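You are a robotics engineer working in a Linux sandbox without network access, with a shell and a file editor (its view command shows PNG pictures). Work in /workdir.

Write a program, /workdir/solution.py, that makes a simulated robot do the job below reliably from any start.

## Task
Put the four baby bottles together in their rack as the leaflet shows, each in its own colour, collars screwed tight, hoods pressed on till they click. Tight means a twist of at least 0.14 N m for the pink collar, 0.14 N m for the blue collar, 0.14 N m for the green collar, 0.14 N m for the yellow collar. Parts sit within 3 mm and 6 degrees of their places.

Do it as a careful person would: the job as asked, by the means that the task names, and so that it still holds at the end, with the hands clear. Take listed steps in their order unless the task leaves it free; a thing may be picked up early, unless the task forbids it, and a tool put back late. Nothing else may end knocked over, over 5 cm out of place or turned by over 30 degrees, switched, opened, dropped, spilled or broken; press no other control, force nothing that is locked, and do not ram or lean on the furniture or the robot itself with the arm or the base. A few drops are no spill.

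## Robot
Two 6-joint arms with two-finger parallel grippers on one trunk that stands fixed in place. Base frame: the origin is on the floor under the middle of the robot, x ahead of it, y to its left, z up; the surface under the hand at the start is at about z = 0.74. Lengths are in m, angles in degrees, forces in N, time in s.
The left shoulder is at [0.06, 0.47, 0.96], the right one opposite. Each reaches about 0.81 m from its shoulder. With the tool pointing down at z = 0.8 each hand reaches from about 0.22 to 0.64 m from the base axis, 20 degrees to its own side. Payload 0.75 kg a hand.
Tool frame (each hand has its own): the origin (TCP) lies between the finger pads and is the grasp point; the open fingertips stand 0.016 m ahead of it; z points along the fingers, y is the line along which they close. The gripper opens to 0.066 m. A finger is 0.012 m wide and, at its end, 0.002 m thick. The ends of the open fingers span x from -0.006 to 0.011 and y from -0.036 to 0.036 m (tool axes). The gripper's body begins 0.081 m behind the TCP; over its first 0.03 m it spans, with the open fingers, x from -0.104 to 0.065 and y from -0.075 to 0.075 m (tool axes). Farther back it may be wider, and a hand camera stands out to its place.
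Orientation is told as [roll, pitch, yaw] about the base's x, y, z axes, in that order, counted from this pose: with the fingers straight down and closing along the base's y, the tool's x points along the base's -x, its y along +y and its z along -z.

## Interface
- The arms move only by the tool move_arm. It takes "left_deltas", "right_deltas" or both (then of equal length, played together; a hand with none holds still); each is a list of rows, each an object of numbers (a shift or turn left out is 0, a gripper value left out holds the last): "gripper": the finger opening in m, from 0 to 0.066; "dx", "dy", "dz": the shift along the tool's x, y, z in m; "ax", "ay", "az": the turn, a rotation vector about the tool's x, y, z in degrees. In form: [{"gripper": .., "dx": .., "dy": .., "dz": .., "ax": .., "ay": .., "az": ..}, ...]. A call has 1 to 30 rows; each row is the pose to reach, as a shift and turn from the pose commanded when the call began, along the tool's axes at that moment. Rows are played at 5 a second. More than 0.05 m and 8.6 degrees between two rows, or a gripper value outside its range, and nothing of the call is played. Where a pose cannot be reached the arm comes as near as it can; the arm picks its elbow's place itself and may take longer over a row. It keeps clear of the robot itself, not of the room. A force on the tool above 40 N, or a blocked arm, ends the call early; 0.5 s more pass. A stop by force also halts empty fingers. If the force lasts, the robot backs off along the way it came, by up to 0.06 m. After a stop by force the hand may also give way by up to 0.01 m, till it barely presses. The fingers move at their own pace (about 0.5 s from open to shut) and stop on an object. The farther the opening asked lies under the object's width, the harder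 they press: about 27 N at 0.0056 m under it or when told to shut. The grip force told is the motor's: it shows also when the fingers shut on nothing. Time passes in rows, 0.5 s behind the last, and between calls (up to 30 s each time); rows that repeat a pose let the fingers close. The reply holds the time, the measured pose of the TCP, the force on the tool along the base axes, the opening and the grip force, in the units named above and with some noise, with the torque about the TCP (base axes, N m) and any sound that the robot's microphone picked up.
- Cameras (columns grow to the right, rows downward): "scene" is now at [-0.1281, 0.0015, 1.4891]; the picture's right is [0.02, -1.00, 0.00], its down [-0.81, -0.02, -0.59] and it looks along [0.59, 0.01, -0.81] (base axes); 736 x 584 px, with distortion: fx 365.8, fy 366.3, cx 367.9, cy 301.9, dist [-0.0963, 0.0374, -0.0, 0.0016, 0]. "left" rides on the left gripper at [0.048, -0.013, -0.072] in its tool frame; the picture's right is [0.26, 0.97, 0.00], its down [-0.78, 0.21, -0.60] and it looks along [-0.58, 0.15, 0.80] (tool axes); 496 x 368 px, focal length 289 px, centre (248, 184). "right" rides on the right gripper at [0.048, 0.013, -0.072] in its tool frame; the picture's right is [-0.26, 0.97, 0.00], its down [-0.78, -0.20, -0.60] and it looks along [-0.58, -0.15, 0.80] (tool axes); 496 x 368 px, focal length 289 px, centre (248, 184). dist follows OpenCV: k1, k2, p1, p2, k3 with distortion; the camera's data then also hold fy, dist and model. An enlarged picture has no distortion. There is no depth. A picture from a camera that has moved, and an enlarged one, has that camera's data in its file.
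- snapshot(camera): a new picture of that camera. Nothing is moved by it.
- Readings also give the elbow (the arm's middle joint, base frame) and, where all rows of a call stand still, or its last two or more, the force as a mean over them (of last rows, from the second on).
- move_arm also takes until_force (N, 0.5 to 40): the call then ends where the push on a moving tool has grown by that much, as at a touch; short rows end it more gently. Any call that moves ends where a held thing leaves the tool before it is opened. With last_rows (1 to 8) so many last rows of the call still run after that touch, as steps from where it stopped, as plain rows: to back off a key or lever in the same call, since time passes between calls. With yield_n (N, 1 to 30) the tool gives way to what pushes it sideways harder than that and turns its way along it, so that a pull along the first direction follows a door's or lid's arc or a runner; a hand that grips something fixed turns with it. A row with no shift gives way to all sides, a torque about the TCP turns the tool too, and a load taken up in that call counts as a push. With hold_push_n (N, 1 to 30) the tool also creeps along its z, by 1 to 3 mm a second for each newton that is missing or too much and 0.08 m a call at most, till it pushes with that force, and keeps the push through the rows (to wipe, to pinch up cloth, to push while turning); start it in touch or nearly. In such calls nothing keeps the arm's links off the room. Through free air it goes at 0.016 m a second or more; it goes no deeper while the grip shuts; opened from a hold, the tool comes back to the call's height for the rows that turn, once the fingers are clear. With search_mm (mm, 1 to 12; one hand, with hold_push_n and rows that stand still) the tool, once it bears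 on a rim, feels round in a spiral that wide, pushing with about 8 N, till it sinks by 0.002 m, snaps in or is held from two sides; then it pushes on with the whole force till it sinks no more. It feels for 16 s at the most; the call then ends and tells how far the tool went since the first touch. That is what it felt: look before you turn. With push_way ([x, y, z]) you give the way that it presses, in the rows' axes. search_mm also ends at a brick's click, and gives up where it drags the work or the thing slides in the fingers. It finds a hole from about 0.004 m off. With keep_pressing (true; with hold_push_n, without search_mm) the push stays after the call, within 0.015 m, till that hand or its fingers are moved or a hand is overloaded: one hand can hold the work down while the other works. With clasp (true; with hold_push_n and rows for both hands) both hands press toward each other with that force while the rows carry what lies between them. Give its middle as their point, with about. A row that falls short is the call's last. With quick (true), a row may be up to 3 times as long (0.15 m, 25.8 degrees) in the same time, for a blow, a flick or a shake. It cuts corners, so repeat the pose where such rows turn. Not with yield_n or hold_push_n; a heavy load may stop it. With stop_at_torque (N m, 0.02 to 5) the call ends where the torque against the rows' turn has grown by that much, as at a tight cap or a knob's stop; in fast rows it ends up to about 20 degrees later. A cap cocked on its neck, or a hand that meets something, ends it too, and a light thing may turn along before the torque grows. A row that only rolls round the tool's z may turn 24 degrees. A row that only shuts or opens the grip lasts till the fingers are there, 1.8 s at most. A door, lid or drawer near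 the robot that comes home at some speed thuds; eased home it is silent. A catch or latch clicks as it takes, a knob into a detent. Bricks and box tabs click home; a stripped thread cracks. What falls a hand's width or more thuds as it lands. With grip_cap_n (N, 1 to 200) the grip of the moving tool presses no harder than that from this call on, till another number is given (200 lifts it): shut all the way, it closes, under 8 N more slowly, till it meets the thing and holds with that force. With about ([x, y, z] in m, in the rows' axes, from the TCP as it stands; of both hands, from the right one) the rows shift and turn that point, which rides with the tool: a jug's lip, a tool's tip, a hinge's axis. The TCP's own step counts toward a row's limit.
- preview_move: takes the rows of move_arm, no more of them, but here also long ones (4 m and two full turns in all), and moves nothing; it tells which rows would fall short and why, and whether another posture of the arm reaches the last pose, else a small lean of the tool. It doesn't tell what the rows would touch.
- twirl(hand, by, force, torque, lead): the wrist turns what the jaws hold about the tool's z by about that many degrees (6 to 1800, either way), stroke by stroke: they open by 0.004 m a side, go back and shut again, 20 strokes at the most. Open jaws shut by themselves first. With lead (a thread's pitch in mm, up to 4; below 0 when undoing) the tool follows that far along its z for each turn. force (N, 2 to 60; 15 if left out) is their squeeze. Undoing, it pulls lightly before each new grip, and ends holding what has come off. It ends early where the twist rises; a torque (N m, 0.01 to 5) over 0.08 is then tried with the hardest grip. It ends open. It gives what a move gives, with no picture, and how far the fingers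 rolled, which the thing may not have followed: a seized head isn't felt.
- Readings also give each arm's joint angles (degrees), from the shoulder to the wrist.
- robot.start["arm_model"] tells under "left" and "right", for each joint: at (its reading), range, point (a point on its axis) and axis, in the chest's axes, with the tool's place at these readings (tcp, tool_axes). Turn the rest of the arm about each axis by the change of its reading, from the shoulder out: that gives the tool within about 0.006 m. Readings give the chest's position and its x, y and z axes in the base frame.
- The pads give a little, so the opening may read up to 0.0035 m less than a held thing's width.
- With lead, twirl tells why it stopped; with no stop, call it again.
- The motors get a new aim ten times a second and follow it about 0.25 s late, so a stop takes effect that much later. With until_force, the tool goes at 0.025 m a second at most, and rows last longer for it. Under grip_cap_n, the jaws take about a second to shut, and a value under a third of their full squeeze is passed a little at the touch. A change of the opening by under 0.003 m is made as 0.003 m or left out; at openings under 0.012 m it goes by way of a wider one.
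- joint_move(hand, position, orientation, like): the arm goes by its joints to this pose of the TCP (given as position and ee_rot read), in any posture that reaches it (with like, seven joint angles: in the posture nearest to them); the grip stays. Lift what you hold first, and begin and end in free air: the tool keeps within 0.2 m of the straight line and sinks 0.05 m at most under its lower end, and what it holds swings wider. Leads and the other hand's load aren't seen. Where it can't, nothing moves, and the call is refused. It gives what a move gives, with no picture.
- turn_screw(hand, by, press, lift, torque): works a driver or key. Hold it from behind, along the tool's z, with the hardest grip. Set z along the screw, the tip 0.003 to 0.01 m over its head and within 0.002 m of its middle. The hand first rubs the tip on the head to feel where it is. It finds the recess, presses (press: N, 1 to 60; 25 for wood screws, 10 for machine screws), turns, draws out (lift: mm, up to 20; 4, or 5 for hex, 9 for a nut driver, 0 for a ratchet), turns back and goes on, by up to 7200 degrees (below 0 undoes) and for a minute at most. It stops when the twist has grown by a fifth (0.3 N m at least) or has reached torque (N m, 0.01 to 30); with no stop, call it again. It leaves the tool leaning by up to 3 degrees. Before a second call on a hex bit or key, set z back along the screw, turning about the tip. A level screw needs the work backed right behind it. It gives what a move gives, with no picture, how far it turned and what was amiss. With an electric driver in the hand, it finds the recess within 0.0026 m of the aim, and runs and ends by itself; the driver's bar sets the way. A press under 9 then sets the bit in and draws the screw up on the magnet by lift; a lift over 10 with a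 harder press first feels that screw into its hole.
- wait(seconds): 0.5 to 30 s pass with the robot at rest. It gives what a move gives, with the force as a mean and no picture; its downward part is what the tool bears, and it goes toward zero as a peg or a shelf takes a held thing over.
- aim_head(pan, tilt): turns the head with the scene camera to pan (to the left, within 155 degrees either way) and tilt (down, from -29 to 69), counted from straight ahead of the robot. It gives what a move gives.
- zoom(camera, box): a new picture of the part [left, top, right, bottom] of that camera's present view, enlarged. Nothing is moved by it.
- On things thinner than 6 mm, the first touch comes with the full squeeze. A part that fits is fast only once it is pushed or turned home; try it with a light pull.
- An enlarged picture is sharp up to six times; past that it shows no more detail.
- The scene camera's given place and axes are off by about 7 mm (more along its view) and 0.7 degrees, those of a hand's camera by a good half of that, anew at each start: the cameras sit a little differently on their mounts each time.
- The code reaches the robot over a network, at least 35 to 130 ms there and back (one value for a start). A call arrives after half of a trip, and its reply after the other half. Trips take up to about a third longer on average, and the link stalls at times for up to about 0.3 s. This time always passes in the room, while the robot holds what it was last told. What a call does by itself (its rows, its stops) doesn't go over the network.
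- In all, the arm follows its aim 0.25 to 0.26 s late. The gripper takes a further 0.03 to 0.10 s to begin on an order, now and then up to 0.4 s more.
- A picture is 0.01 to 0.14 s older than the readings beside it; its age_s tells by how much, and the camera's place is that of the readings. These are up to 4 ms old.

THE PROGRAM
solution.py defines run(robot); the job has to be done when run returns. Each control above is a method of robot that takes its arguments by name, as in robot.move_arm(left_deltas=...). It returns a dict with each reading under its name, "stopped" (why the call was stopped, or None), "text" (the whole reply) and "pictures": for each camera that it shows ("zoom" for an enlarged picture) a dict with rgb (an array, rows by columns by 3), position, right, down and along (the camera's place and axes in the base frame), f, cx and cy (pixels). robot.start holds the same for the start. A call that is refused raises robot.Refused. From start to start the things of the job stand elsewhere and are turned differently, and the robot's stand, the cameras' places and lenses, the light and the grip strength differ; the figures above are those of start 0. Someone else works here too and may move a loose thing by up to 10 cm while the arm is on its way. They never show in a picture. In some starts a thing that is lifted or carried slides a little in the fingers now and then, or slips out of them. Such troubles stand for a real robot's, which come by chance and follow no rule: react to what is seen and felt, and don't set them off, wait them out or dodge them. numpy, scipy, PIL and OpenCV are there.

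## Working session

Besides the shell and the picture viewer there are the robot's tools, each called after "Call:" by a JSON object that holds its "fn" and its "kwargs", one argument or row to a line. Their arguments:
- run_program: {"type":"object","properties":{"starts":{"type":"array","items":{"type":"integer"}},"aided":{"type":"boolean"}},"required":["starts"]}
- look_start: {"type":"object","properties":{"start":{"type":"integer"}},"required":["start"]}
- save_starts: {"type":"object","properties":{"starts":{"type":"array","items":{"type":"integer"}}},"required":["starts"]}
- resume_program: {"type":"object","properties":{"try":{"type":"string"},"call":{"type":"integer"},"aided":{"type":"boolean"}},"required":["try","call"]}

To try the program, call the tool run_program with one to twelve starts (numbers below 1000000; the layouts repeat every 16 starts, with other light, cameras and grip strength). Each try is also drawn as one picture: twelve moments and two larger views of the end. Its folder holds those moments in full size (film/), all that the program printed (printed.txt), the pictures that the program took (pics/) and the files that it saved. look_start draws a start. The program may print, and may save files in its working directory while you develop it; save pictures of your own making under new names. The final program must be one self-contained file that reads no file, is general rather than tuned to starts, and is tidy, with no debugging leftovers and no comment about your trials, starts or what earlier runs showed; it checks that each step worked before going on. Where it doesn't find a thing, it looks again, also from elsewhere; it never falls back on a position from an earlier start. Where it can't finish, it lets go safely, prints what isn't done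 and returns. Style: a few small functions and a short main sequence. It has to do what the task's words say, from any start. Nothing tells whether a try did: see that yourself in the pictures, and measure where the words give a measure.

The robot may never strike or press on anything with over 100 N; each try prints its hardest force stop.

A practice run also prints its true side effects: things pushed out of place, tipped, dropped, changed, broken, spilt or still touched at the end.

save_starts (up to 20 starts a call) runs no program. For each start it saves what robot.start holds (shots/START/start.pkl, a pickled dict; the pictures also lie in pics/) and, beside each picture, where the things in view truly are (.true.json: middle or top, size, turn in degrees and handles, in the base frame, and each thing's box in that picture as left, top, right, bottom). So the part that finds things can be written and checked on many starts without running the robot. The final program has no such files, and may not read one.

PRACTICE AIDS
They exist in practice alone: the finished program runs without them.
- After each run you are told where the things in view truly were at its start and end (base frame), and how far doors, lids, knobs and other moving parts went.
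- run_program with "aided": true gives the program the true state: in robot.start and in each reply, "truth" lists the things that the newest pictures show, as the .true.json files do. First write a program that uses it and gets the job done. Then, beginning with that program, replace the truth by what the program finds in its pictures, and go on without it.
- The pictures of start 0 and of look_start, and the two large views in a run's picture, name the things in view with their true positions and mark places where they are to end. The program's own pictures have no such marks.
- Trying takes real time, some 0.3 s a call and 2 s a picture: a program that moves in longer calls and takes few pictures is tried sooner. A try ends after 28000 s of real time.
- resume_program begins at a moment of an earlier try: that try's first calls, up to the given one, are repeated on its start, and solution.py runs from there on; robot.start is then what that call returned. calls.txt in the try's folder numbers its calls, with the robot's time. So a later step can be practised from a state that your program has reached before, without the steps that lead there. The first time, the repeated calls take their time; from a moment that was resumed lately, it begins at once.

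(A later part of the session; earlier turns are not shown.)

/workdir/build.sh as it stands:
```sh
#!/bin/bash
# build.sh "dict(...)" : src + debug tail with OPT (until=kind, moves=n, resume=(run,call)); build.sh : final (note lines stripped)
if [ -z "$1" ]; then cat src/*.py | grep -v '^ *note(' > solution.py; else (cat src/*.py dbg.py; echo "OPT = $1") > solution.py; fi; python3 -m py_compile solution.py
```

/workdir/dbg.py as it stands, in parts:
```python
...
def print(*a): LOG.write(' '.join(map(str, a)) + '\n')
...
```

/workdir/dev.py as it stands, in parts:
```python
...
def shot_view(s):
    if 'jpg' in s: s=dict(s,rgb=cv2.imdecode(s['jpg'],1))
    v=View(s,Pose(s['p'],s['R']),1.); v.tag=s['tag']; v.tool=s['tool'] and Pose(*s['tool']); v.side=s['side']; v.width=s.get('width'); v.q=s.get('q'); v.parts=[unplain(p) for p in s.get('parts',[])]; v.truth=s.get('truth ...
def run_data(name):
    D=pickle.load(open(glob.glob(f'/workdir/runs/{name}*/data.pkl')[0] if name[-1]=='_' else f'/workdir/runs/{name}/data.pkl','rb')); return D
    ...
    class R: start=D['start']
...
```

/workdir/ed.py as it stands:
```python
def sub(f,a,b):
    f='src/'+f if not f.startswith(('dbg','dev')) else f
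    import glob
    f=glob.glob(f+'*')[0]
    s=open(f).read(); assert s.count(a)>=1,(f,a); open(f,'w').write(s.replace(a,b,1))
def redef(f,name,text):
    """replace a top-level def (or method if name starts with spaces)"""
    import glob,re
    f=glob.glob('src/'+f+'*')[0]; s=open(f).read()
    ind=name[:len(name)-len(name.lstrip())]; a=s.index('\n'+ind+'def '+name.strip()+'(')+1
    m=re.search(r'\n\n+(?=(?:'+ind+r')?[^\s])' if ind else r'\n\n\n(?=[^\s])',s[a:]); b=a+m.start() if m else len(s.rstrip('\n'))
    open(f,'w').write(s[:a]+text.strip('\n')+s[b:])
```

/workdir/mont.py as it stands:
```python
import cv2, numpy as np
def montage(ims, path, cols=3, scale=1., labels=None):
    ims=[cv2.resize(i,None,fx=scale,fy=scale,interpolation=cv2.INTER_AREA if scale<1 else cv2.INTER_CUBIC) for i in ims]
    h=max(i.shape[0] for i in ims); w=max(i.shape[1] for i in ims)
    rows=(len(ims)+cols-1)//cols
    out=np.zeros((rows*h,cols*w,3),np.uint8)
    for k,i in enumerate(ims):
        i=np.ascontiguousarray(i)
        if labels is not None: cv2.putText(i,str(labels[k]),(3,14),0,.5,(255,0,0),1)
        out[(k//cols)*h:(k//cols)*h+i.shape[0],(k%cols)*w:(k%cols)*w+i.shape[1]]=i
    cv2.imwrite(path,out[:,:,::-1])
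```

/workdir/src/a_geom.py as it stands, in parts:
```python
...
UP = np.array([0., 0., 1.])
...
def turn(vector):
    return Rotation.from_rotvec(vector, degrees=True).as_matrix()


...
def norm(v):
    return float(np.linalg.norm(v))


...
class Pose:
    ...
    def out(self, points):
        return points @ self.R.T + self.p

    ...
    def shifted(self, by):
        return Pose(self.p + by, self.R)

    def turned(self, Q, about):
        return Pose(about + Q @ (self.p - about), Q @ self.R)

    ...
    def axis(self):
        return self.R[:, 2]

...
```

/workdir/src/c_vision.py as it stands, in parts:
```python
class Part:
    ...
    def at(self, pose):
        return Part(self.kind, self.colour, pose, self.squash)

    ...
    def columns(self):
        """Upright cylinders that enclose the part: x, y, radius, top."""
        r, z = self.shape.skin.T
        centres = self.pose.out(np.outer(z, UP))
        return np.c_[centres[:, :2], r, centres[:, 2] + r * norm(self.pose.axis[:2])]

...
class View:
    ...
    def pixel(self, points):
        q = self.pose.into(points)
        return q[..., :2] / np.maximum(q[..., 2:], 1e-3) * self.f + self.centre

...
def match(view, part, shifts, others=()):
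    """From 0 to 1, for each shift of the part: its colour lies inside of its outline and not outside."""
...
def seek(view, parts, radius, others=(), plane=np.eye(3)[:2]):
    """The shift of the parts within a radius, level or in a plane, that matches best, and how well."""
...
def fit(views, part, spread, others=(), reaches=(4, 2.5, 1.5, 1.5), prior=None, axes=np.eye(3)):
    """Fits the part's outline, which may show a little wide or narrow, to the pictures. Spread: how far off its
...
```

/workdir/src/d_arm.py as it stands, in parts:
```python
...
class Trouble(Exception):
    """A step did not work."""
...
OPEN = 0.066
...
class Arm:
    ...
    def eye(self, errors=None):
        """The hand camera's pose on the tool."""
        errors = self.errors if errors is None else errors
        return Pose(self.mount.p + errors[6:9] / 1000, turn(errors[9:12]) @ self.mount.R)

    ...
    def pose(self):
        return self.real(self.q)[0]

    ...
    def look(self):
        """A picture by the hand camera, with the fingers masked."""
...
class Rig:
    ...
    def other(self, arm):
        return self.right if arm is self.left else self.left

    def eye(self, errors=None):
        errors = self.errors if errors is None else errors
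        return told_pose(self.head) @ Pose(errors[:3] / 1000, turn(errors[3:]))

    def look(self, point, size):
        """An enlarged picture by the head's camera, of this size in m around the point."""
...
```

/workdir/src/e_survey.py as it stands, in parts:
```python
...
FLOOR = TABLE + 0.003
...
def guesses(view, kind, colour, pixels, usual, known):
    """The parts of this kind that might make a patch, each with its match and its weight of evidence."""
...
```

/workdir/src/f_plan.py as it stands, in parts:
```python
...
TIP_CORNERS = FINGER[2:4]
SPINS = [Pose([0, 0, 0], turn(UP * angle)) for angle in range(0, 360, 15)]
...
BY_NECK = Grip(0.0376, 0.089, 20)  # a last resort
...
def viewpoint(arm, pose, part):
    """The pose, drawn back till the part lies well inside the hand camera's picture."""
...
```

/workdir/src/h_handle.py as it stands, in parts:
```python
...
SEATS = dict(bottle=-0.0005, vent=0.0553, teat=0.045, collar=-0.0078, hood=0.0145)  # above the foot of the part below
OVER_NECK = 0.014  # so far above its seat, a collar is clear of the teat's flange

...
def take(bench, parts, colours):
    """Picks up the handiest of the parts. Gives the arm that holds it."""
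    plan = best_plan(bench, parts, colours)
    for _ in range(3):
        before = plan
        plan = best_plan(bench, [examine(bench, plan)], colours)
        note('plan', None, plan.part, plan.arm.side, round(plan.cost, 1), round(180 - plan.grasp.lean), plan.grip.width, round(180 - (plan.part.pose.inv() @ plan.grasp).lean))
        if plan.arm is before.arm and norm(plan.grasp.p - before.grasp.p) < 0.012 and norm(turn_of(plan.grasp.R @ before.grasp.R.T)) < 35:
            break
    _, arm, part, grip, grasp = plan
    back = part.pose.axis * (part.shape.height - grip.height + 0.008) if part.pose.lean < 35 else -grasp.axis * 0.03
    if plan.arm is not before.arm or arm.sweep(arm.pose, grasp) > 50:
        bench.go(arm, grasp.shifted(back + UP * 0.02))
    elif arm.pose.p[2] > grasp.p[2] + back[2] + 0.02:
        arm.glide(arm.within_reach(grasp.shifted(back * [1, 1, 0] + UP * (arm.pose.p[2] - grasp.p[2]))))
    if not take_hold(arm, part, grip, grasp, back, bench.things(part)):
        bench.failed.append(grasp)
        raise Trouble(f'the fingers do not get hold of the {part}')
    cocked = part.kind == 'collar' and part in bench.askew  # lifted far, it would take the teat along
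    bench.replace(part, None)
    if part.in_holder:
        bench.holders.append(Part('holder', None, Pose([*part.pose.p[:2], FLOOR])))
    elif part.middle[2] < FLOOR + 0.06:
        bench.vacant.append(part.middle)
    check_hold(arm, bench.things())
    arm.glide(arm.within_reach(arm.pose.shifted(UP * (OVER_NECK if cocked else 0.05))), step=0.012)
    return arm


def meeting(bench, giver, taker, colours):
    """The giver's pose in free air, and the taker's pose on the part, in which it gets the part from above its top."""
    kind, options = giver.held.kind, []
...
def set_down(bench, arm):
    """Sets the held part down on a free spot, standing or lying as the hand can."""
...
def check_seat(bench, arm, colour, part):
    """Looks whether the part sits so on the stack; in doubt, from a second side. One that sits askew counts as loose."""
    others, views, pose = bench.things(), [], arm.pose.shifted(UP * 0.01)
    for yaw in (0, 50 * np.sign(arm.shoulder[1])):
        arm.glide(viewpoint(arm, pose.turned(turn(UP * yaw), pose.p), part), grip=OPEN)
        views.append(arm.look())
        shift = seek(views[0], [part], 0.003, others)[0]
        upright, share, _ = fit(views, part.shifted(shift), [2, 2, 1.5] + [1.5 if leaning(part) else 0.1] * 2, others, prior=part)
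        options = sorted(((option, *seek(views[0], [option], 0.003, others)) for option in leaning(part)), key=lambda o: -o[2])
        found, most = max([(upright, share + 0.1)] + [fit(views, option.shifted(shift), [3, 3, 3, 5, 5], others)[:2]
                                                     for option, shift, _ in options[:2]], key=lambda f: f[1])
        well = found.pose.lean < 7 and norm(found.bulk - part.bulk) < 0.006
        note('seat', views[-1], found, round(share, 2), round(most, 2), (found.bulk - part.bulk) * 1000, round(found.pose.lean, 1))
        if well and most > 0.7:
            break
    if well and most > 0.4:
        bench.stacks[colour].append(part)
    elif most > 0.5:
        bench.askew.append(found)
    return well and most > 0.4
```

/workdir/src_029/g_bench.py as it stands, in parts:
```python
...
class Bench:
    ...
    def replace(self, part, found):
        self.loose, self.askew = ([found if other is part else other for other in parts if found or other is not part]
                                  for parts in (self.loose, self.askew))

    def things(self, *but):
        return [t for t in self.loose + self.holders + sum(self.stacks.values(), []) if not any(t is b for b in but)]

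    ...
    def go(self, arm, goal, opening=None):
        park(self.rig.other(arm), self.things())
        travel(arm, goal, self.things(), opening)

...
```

View /workdir/v/a.png

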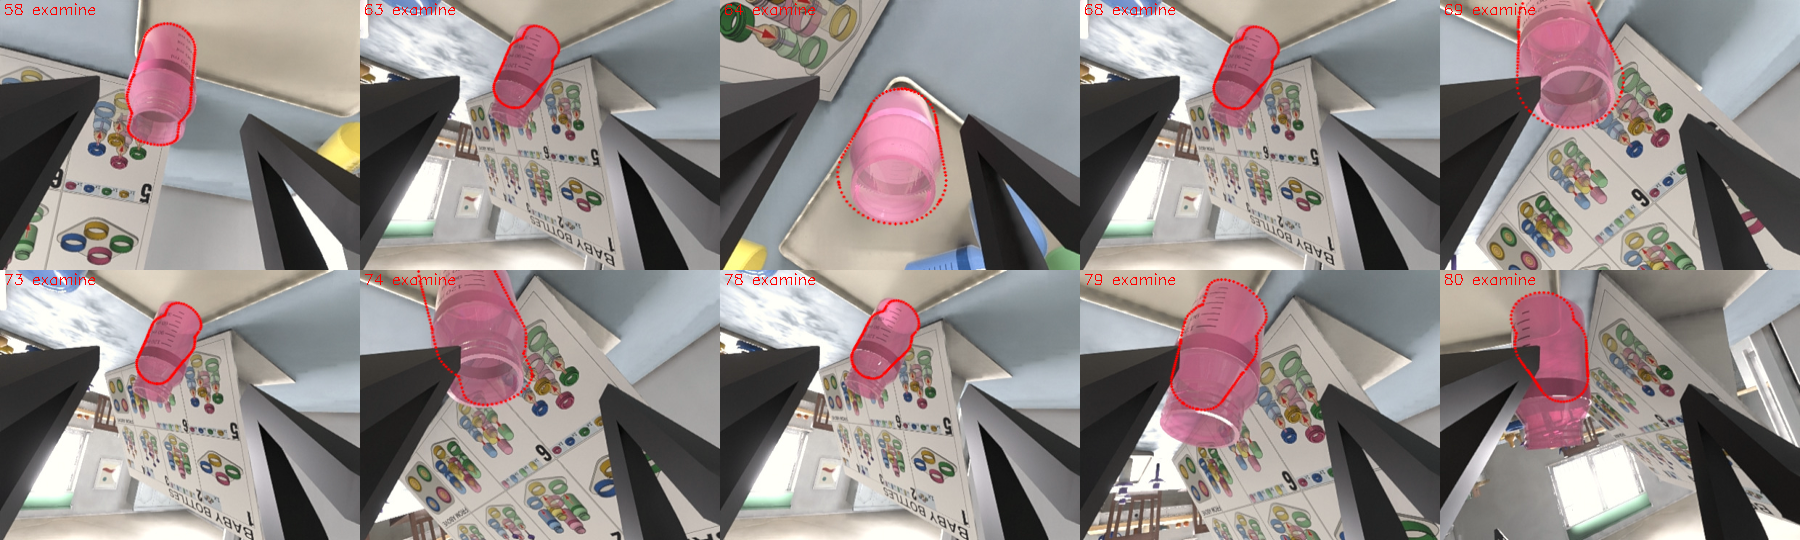

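```bash
cd /workdir && python3 - <<'E'
from ed import *
redef('h_', 'examine', '''
def recognise(view, part, others):
    """The loose part in the stance that fits the picture best, with the share of its outline found and its match."""
    reach = max(0.03, part.shape.height / 2)
    pixels = view.pixel(part.bulk + np.array(list(itertools.product(np.arange(-reach, reach, 0.0025), repeat=2))) @ np.eye(3)[:2])
    shift, score = seek(view, [part], 0.012, others)
    options = [(part.shifted(shift), score, 0)]
    if part.kind == 'vent' or part.pose.lean > 35 or score < 0.75:
        options += guesses(view, part.kind, part.colour, pixels, False, others)
    fits = [fit([view], found, [5, 5, 2.5, 8, 4] if found.pose.lean > 1 else [5, 5, 2, 0.1, 0.1], others)[:2] + (score,)
            for found, score, _ in options]
    if part.kind == 'bottle' and max(score for _, score, _ in options) < 0.95:  # it may stand on a tray's rim
        tipped = [(option, *seek(view, [option], 0.02, others))
                  for found, _, _ in options if found.pose.lean < 1 for option in leaning(found, (10,))]
        for option, shift, _ in sorted(tipped, key=lambda t: -t[2])[:2]:
            found, share, _ = fit([view], option.shifted(shift), [5, 5, 1.5, 5, 5], others)
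            fits.append((found, share - 0.1, seek(view, [found], 0.002, others)[1]))
    note('stances', None, None, ' '.join(f'({f[0].pose.lean:.0f} {f[0].pose.p[2]:.3f} {f[1]:.2f} {f[2]:.2f})' for f in fits))
    return max(fits, key=lambda f: f[1] + f[2] - 0.15 * (f[0].pose.lean > 120))


def examine(bench, plan):
    """Looks at the part from above its grasp, and gives it as it is found there."""
    arm, part = plan.arm, plan.part
    top = max(part.columns()[:, 3].max(), FLOOR + 0.065)
    bench.go(arm, viewpoint(arm, plan.grasp.shifted(UP * (top + 0.02 - plan.grasp.out(TIP_CORNERS)[:, 2].min())), part), OPEN)
    view, others = arm.look(), bench.things(part)
    if part in bench.askew:
        shift, score = seek(view, [part], 0.012, others)
        found, share, _ = fit([view], part.shifted(shift), [3, 3, 2, 8, 8], others)
    else:
        found, share, score = recognise(view, part, others)
    note('examine', view, found, round(found.pose.lean), round(share, 2), round(score, 2), (found.middle - part.middle) * 1000)
    if score < 0.45 or share < 0.4:
        bench.replace(part, None)
        (bench.decoys if any(norm(part.middle - other.middle) < 0.01 for other in bench.missed) else bench.missed).append(part)
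        raise Trouble(f'the {part} is not where it was')
    r, z = found.shape.skin.T
    sunk = FLOOR - (found.pose.out(np.outer(z, UP))[:, 2] - r * norm(found.pose.axis[:2])).min()
    if sunk > 0 and found.pose.lean > 35:  # one picture tells little of how far away a thing is
        found = found.shifted((view.pose.p - found.bulk) * sunk / (view.pose.p - found.bulk)[2])
    bench.replace(part, found)
    return found
''')
redef('h_', 'leaning', '''
def leaning(part, leans):
    """The part, tipped by these angles to all sides."""
    pivot = part.bulk if part.kind == 'vent' else part.pose.p
    return [part.at(part.pose.turned(turn(spin.R[:, 0] * lean), pivot).shifted(UP * lean * 0.00012))
            for lean in leans for spin in SPINS[::2]]
''')
sub('h_', "[1.5 if leaning(part) else 0.1]", "[1.5 if askew else 0.1]")
sub('h_', "for option in leaning(part))", "for option in askew)")
sub('h_', "    others, views, pose = bench.things(), [], arm.pose.shifted(UP * 0.01)\n", "    others, askew = bench.things(), leaning(part, ASKEW[part.kind])\n    views, pose = [], arm.pose.shifted(UP * 0.01)\n")
sub('h_', "OVER_NECK = 0.014", "ASKEW = dict(bottle=(), vent=(10, 20), teat=(13, 26), collar=(10,), hood=(12,))  # how a part leans that misses its seat\nOVER_NECK = 0.014")
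sub('h_', """step=0.012)
    return arm
""", """step=0.012)
    if grip is BY_NECK:
        set_down(bench, arm)
        raise Trouble(f'the {part} had to be moved to a free spot first')
    return arm
""")
E
cat > t72.py <<'E'
from dev import *
def note(*a): pass
for run in sys.argv[1:]:
    D=run_data(run)
    for i,s in enumerate(D['shots']):
        if s['tag']=='examine' and s['parts'][0][0]=='bottle':
            v=shot_view(s); p=v.parts[0]; T=[t for t in s['truth'] if t['name']==p.colour+' feeding bottle']
            f,sh,sc=recognise(v,p,[])
            if T and (T[0]['tilt'] or f.pose.lean>1): print(run,i,round(p.pose.lean),'->',round(f.pose.lean),round(sh,2),round(sc,2),'T',T[0]['tilt'],(f.middle-T[0]['centre'])*1000)
E
timeout 570 python3 t72.py 033_start7 033_start5 031_start229 031_start236 031_start227 029_start212; grep -B14 -A12 "does not sit" runs/033_start12/log.txt | cut -c1-170 | grep -v "refine\|tray"
```

```text
   stances None (0 0.745 0.74 1.00)
   stances None (0 0.747 0.80 1.00)
   stances None (0 0.745 0.89 1.00)
   stances None (0 0.740 0.88 1.00)
   stances None (0 0.744 0.80 1.00)
   stances None (0 0.738 0.67 0.84) (9 0.746 0.82 1.00) (6 0.743 0.81 0.98)
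033_start7 58 0 -> 9 0.82 1.0 T 9 [ 1.22 -2.84 -1.64]
   stances None (104 0.791 0.53 0.66) (0 0.746 0.46 0.60) (81 0.765 0.47 0.61) (176 0.844 0.51 0.70) (82 0.766 0.47 0.62) (105 0.790 0.54 0.63) (8 0.746 0.73 1.00) (8 0.746 0.74 1.00)
033_start7 63 105 -> 8 0.74 1.0 T 9 [ 1.71 -4.85 -1.21]
   stances None (169 0.842 0.52 0.80) (0 0.746 0.32 0.57) (86 0.765 0.31 0.41) (170 0.842 0.50 0.73) (87 0.765 0.32 0.41) (110 0.791 0.17 0.48) (10 0.748 0.82 0.99) (10 0.748 0.82 0.99)
033_start7 64 170 -> 10 0.82 0.99 T 9 [-0.42 -3.66  0.8 ]
   stances None (105 0.793 0.54 0.66) (0 0.745 0.44 0.61) (82 0.767 0.46 0.60) (178 0.843 0.48 0.71) (87 0.769 0.48 0.62) (105 0.790 0.53 0.63) (8 0.746 0.73 1.00) (8 0.746 0.72 1.00)
033_start7 68 105 -> 8 0.73 1.0 T 9 [ 1.58 -4.92 -1.49]
   stances None (169 0.838 0.62 0.86) (0 0.745 0.38 0.61) (76 0.765 0.39 0.52) (170 0.839 0.68 0.63) (80 0.766 0.39 0.52) (113 0.792 0.40 0.58) (11 0.745 0.68 1.00) (11 0.745 0.67 1.00)
033_start7 69 170 -> 11 0.68 1.0 T 11 [ 1.1  -2.14 -2.41]
   stances None (107 0.796 0.52 0.66) (0 0.746 0.49 0.55) (80 0.765 0.48 0.59) (178 0.843 0.60 0.68) (80 0.765 0.47 0.60) (106 0.792 0.55 0.61) (8 0.746 0.78 0.98) (8 0.746 0.76 0.98)
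033_start7 73 106 -> 8 0.78 0.98 T 10 [ 2.42 -4.47 -1.3 ]
   stances None (0 0.745 0.39 0.61) (0 0.745 0.39 0.58) (88 0.765 0.35 0.48) (172 0.841 0.41 0.67) (88 0.766 0.37 0.49) (102 0.782 0.31 0.50) (14 0.747 0.64 1.00) (15 0.747 0.69 1.00)
033_start7 74 0 -> 15 0.69 1.0 T 14 [ 1.59 -4.08 -2.77]
   stances None (102 0.791 0.52 0.66) (0 0.742 0.26 0.45) (77 0.763 0.45 0.61) (175 0.843 0.56 0.50) (79 0.765 0.45 0.61) (103 0.789 0.59 0.61) (8 0.744 0.07 0.46) (6 0.741 0.13 0.44)
033_start7 78 102 -> 103 0.59 0.61 T 14 [ 12.24 -20.41 -19.03]
   stances None (84 0.769 0.37 0.57) (0 0.741 0.20 0.45) (86 0.769 0.39 0.60) (173 0.843 0.43 0.51) (86 0.769 0.38 0.60) (107 0.790 0.40 0.50) (14 0.749 0.73 1.00) (14 0.750 0.72 1.00)
033_start7 79 87 -> 14 0.73 1.0 T 14 [ 0.59 -2.32 -0.18]
   stances None (101 0.784 0.57 0.64) (0 0.743 0.29 0.45) (81 0.764 0.53 0.60) (170 0.843 0.34 0.45) (82 0.764 0.53 0.57) (123 0.800 0.40 0.56) (14 0.750 0.70 0.98) (15 0.749 0.70 0.98)
033_start7 80 96 -> 14 0.7 0.98 T 14 [ 0.53 -3.79  0.08]
   stances None (102 0.792 0.54 0.66) (0 0.742 0.15 0.46) (78 0.764 0.45 0.61) (175 0.843 0.55 0.51) (80 0.766 0.43 0.61) (102 0.788 0.56 0.60) (9 0.744 0.07 0.45) (8 0.742 0.11 0.46)
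033_start7 85 102 -> 102 0.54 0.66 T 14 [  9.92 -16.7  -15.88]
   stances None (82 0.772 0.32 0.55) (0 0.742 0.24 0.46) (85 0.769 0.36 0.58) (173 0.842 0.47 0.50) (85 0.769 0.40 0.59) (106 0.790 0.44 0.50) (14 0.750 0.68 1.00) (14 0.750 0.67 1.00)
033_start7 86 85 -> 14 0.68 1.0 T 14 [ 0.27 -2.13  0.42]
   stances None (102 0.790 0.54 0.66) (0 0.742 0.18 0.46) (79 0.765 0.44 0.62) (175 0.844 0.56 0.52) (79 0.764 0.45 0.61) (109 0.796 0.60 0.59) (12 0.742 0.13 0.45) (9 0.744 0.09 0.46)
033_start7 90 102 -> 102 0.54 0.66 T 14 [  9.63 -16.55 -16.43]
   stances None (83 0.769 0.33 0.60) (0 0.741 0.21 0.46) (86 0.768 0.39 0.60) (173 0.842 0.43 0.49) (87 0.768 0.38 0.61) (102 0.785 0.34 0.53) (14 0.750 0.72 1.00) (14 0.750 0.72 1.00)
033_start7 91 86 -> 14 0.72 1.0 T 14 [ 0.53 -2.31  0.49]
   stances None (91 0.769 0.95 1.00) (91 0.769 0.93 0.71) (91 0.769 0.95 0.71) (102 0.785 0.65 0.69)
033_start7 95 91 -> 91 0.95 1.0 T 90 [-8.79 -5.19  1.62]
   stances None (90 0.766 0.93 0.99) (0 0.740 0.18 0.40) (86 0.767 0.50 0.68) (177 0.844 0.17 0.42) (86 0.767 0.50 0.67) (91 0.768 0.93 0.76)
033_start7 96 90 -> 90 0.93 0.99 T 90 [ 1.39 -3.36  0.29]
   stances None (90 0.766 0.91 1.00) (0 0.741 0.20 0.42) (78 0.758 0.48 0.67) (179 0.843 0.14 0.36) (82 0.759 0.56 0.71) (91 0.767 0.91 0.74)
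033_start7 97 90 -> 90 0.91 1.0 T 90 [ 1.31 -3.35  0.19]
   stances None (89 0.770 0.83 0.96) (0 0.743 0.16 0.43) (89 0.769 0.82 0.76) (174 0.842 0.43 0.45) (89 0.769 0.83 0.75) (91 0.773 0.89 0.63)
033_start7 109 89 -> 89 0.83 0.96 T 90 [ 0.22 -1.12  0.07]
   stances None (0 0.747 0.43 0.73) (0 0.746 0.47 0.70) (87 0.777 0.41 0.59) (178 0.843 0.53 0.72) (87 0.777 0.41 0.59) (102 0.788 0.42 0.54) (14 0.749 0.80 0.98) (14 0.749 0.80 0.98)
033_start7 121 0 -> 14 0.8 0.98 T 14 [-0.3  -2.28  0.11]
   stances None (100 0.788 0.54 0.66) (0 0.742 0.22 0.49) (78 0.764 0.50 0.60) (174 0.844 0.52 0.53) (78 0.761 0.45 0.62) (101 0.787 0.55 0.62) (3 0.743 0.09 0.49) (12 0.747 0.48 0.97)
033_start7 122 101 -> 12 0.48 0.97 T 14 [-1.22  3.66 -2.19]
   stances None (80 0.770 0.34 0.56) (0 0.743 0.25 0.45) (86 0.767 0.38 0.61) (171 0.842 0.43 0.50) (86 0.767 0.38 0.61) (101 0.787 0.50 0.52) (14 0.750 0.70 1.00) (14 0.750 0.69 1.00)
033_start7 123 84 -> 14 0.7 1.0 T 14 [ 0.48 -2.38  0.33]
   stances None (91 0.766 0.80 1.00) (0 0.744 0.29 0.49) (91 0.767 0.76 0.85) (178 0.842 0.21 0.46) (91 0.767 0.78 0.85) (97 0.773 0.62 0.70)
033_start7 128 91 -> 91 0.8 1.0 T 91 [-0.52 -1.98  0.27]
   stances None (92 0.767 0.85 1.00) (0 0.743 0.23 0.36) (92 0.767 0.85 0.90) (172 0.839 0.29 0.32) (92 0.767 0.86 0.90) (94 0.770 0.89 0.79)
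033_start7 129 92 -> 92 0.85 1.0 T 91 [-0.44 -1.15  0.2 ]
   stances None (0 0.746 0.91 1.00)
   stances None (0 0.746 0.86 1.00)
   stances None (0 0.746 0.94 1.00)
   stances None (0 0.745 0.85 1.00)
   stances None (0 0.743 0.82 1.00)
   stances None (0 0.743 0.81 0.97)
   stances None (91 0.771 0.86 1.00) (0 0.743 0.36 0.55) (91 0.771 0.86 0.80) (163 0.832 0.48 0.51) (91 0.771 0.86 0.80) (94 0.775 0.66 0.70)
033_start5 65 91 -> 91 0.86 1.0 T 90 [ 1.02 -3.48  0.15]
   stances None (91 0.773 0.95 1.00) (0 0.738 0.36 0.53) (91 0.773 0.85 0.80) (177 0.841 0.14 0.49) (91 0.773 0.85 0.80) (91 0.773 0.94 0.68)
033_start5 66 91 -> 91 0.95 1.0 T 90 [-0.95 -3.07  2.43]
   stances None (82 0.761 0.36 0.64) (0 0.745 0.40 0.56) (83 0.762 0.38 0.60) (166 0.841 0.53 0.56) (85 0.762 0.34 0.61) (102 0.789 0.33 0.54) (13 0.747 0.73 1.00) (13 0.747 0.77 1.00)
033_start5 78 82 -> 13 0.77 1.0 T 13 [ 4.02 -3.24 -2.32]
   stances None (82 0.762 0.35 0.64) (0 0.746 0.36 0.53) (82 0.763 0.36 0.62) (170 0.841 0.48 0.58) (84 0.761 0.28 0.62) (95 0.779 0.41 0.56) (14 0.747 0.76 0.99) (14 0.747 0.74 0.97)
033_start5 82 87 -> 14 0.76 0.99 T 14 [ 4.21 -3.42 -2.2 ]
   stances None (0 0.747 0.48 0.82) (5 0.747 0.59 1.00) (5 0.748 0.73 1.00)
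033_start5 83 0 -> 5 0.73 1.0 T 5 [ 2.25 -2.88 -4.52]
   stances None (0 0.752 0.18 0.17) (92 0.773 0.40 0.34) (91 0.772 0.41 0.35) (14 0.753 0.06 0.17) (4 0.752 0.06 0.17)
033_start5 84 0 -> 91 0.41 0.35 T 90 [ 302.81 -236.22    1.15]
   stances None (91 0.772 0.79 0.85) (0 0.738 0.14 0.32) (81 0.766 0.59 0.65) (91 0.771 0.76 0.64) (91 0.772 0.78 0.72) (13 0.744 0.14 0.37) (12 0.747 0.15 0.41)
033_start5 88 91 -> 91 0.79 0.85 T 90 [-0.3  -3.26  0.83]
   stances None (91 0.772 0.82 0.82) (0 0.742 0.24 0.44) (86 0.767 0.41 0.58) (169 0.837 0.24 0.38) (86 0.768 0.44 0.58) (103 0.786 0.61 0.65) (8 0.741 0.26 0.45) (5 0.741 0.22 0.46)
033_start5 89 91 -> 91 0.82 0.82 T 90 [ 2.65 -4.41  1.53]
   stances None (0 0.746 0.93 1.00)
   stances None (0 0.745 0.93 1.00)
   stances None (0 0.744 0.84 1.00)
   stances None (0 0.741 0.89 1.00)
   stances None (0 0.746 0.83 1.00)
   stances None (0 0.747 0.94 1.00)
   stances None (0 0.745 0.79 1.00)
   stances None (0 0.742 0.94 1.00)
   stances None (0 0.743 0.76 1.00)
   stances None (0 0.741 0.80 1.00)
   stances None (0 0.742 0.89 1.00)
   stances None (0 0.742 0.75 1.00)
   stances None (0 0.744 0.87 1.00)
   stances None (0 0.746 0.85 1.00)
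   stances None (0 0.745 0.88 1.00)
   stances None (0 0.746 0.86 1.00)
   stances None (0 0.747 0.77 1.00)
471s c337  track  [-0.282 -0.096 0.379 0.375 0.461] 0.59 0.92  
471s c337 #94 hold yellow bottle 0.85 [-0.791 0.147 0.222] 0.81 [-4.7 -0.0 0.9] [-0.2 4.3 0.0] 0.037  | T d=[-2.3 1.8 -1.3] tilt 3
474s c341  above  [-1.9 2.3 22.6] 
476s c343 #95 down yellow bottle [3.3 -4.5 18.0] [-1.2 0.9 8.0]  | T d=[-0.9 -0.4 -2.2] tilt 5
477s c345  track  [-0.4 -0.1 0.6 0.3 2.6] 0.49 0.77 MOVED 
477s c345 #96 hold yellow bottle 0.86 [-0.565 -0.047 -0.214] 0.86 [-3.3 -0.2 0.2] [-0.1 3.2 0.0] 0.037  | T d=[-2.6 2.2 -1.7] tilt 6
484s c349  above  [-3.6 0.3 23.3] 
485s c351 #97 down yellow bottle [4.2 -2.9 17.4] [0.3 -1.0 6.9]  | T d=[-2.6 0.3 -2.8] tilt 4
486s c353  track  [0.3 0.2 -0.1 0.3 2.1] 0.43 0.87 MOVED 
486s c353 #98 hold yellow bottle 0.79 [-0.411 0.062 -0.073] 0.86 [-3.6 0.1 0.7] [0.1 4.5 0.0] 0.0372  | T d=[-3.7 1.6 -2.5] tilt 4
490s c357  above  [-1.5 -3.0 24.0] 
494s c361 #99 down yellow bottle [-2.2 -0.4 -2.4] [-2.9 0.2 9.4]  | T d=[-5.0 3.3 -2.6] tilt 0
499s c366 #100 seat yellow bottle 0.69 0.79 [-10.6 0.8 -2.3] 0  | T d=[-11.6 7.7 -2.4] tilt 0
502s c368 #101 seat yellow bottle 0.78 0.88 [3.5 -6.0 -6.6] 0  | T d=[2.4 0.8 -6.8] tilt 0
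Trouble: the bottle does not sit on the yellow stack.
510s c375 #104 survey  16 of 17 3 
== bottle t=510 call 375 cpu 100 mem 338
532s c378 #105 seat yellow bottle 0.88 0.98 [0.356 0.538 -0.924] 0  | T d=[-1.6 -0.3 -1.0] tilt 0
== vent t=532 call 378 cpu 100 mem 338
```

```bash
cd /workdir && ./build.sh && python3 lint.py; wc solution.py; cp -r src src_backup_034
```

```text
undefined persist {'trouble'}
unused globals set()
unused attrs set()
 1858 11992 95503 solution.py
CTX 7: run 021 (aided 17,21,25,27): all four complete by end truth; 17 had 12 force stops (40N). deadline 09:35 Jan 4
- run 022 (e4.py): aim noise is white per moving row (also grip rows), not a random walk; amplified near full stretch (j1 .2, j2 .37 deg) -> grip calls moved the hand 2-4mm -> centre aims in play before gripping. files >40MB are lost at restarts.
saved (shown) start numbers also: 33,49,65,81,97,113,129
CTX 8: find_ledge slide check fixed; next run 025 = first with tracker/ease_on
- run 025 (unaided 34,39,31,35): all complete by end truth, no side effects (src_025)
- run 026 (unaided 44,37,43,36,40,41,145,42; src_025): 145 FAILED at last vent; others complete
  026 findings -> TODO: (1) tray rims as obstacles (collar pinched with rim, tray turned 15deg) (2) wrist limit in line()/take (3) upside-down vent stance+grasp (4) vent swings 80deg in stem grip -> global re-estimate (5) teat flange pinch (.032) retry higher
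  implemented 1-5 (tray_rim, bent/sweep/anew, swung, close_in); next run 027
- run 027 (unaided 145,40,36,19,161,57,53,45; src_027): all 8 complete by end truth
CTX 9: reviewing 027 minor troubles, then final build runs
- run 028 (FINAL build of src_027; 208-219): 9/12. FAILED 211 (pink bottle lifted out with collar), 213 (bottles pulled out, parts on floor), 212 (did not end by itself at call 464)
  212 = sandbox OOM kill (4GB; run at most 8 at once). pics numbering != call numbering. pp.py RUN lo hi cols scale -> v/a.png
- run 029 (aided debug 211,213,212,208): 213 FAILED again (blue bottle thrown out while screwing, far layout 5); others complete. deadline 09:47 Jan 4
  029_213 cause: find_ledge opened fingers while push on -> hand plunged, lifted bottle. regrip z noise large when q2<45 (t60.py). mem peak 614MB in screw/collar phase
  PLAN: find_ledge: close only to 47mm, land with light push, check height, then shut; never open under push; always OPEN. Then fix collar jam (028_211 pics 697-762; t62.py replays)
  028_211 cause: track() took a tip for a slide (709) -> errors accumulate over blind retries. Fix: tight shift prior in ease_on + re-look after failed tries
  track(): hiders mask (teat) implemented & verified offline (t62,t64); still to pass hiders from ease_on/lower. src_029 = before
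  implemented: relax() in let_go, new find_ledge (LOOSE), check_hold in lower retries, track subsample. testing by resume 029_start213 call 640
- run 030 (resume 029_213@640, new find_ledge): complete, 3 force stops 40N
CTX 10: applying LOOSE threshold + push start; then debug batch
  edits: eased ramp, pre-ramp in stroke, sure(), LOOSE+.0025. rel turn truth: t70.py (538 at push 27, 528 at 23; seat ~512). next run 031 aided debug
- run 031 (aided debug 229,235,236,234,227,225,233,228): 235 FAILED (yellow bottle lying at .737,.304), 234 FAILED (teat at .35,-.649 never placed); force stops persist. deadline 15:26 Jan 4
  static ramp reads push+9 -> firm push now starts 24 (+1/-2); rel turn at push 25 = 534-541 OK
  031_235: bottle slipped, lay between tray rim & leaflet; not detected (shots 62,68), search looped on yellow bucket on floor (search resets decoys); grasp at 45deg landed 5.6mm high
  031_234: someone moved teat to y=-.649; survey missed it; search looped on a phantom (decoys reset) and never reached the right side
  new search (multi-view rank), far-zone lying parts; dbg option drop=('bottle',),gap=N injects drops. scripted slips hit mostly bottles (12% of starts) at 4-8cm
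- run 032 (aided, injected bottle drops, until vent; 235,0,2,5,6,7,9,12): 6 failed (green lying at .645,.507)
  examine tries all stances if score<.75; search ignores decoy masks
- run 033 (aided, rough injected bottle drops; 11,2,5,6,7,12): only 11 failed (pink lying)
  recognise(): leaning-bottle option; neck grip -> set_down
```

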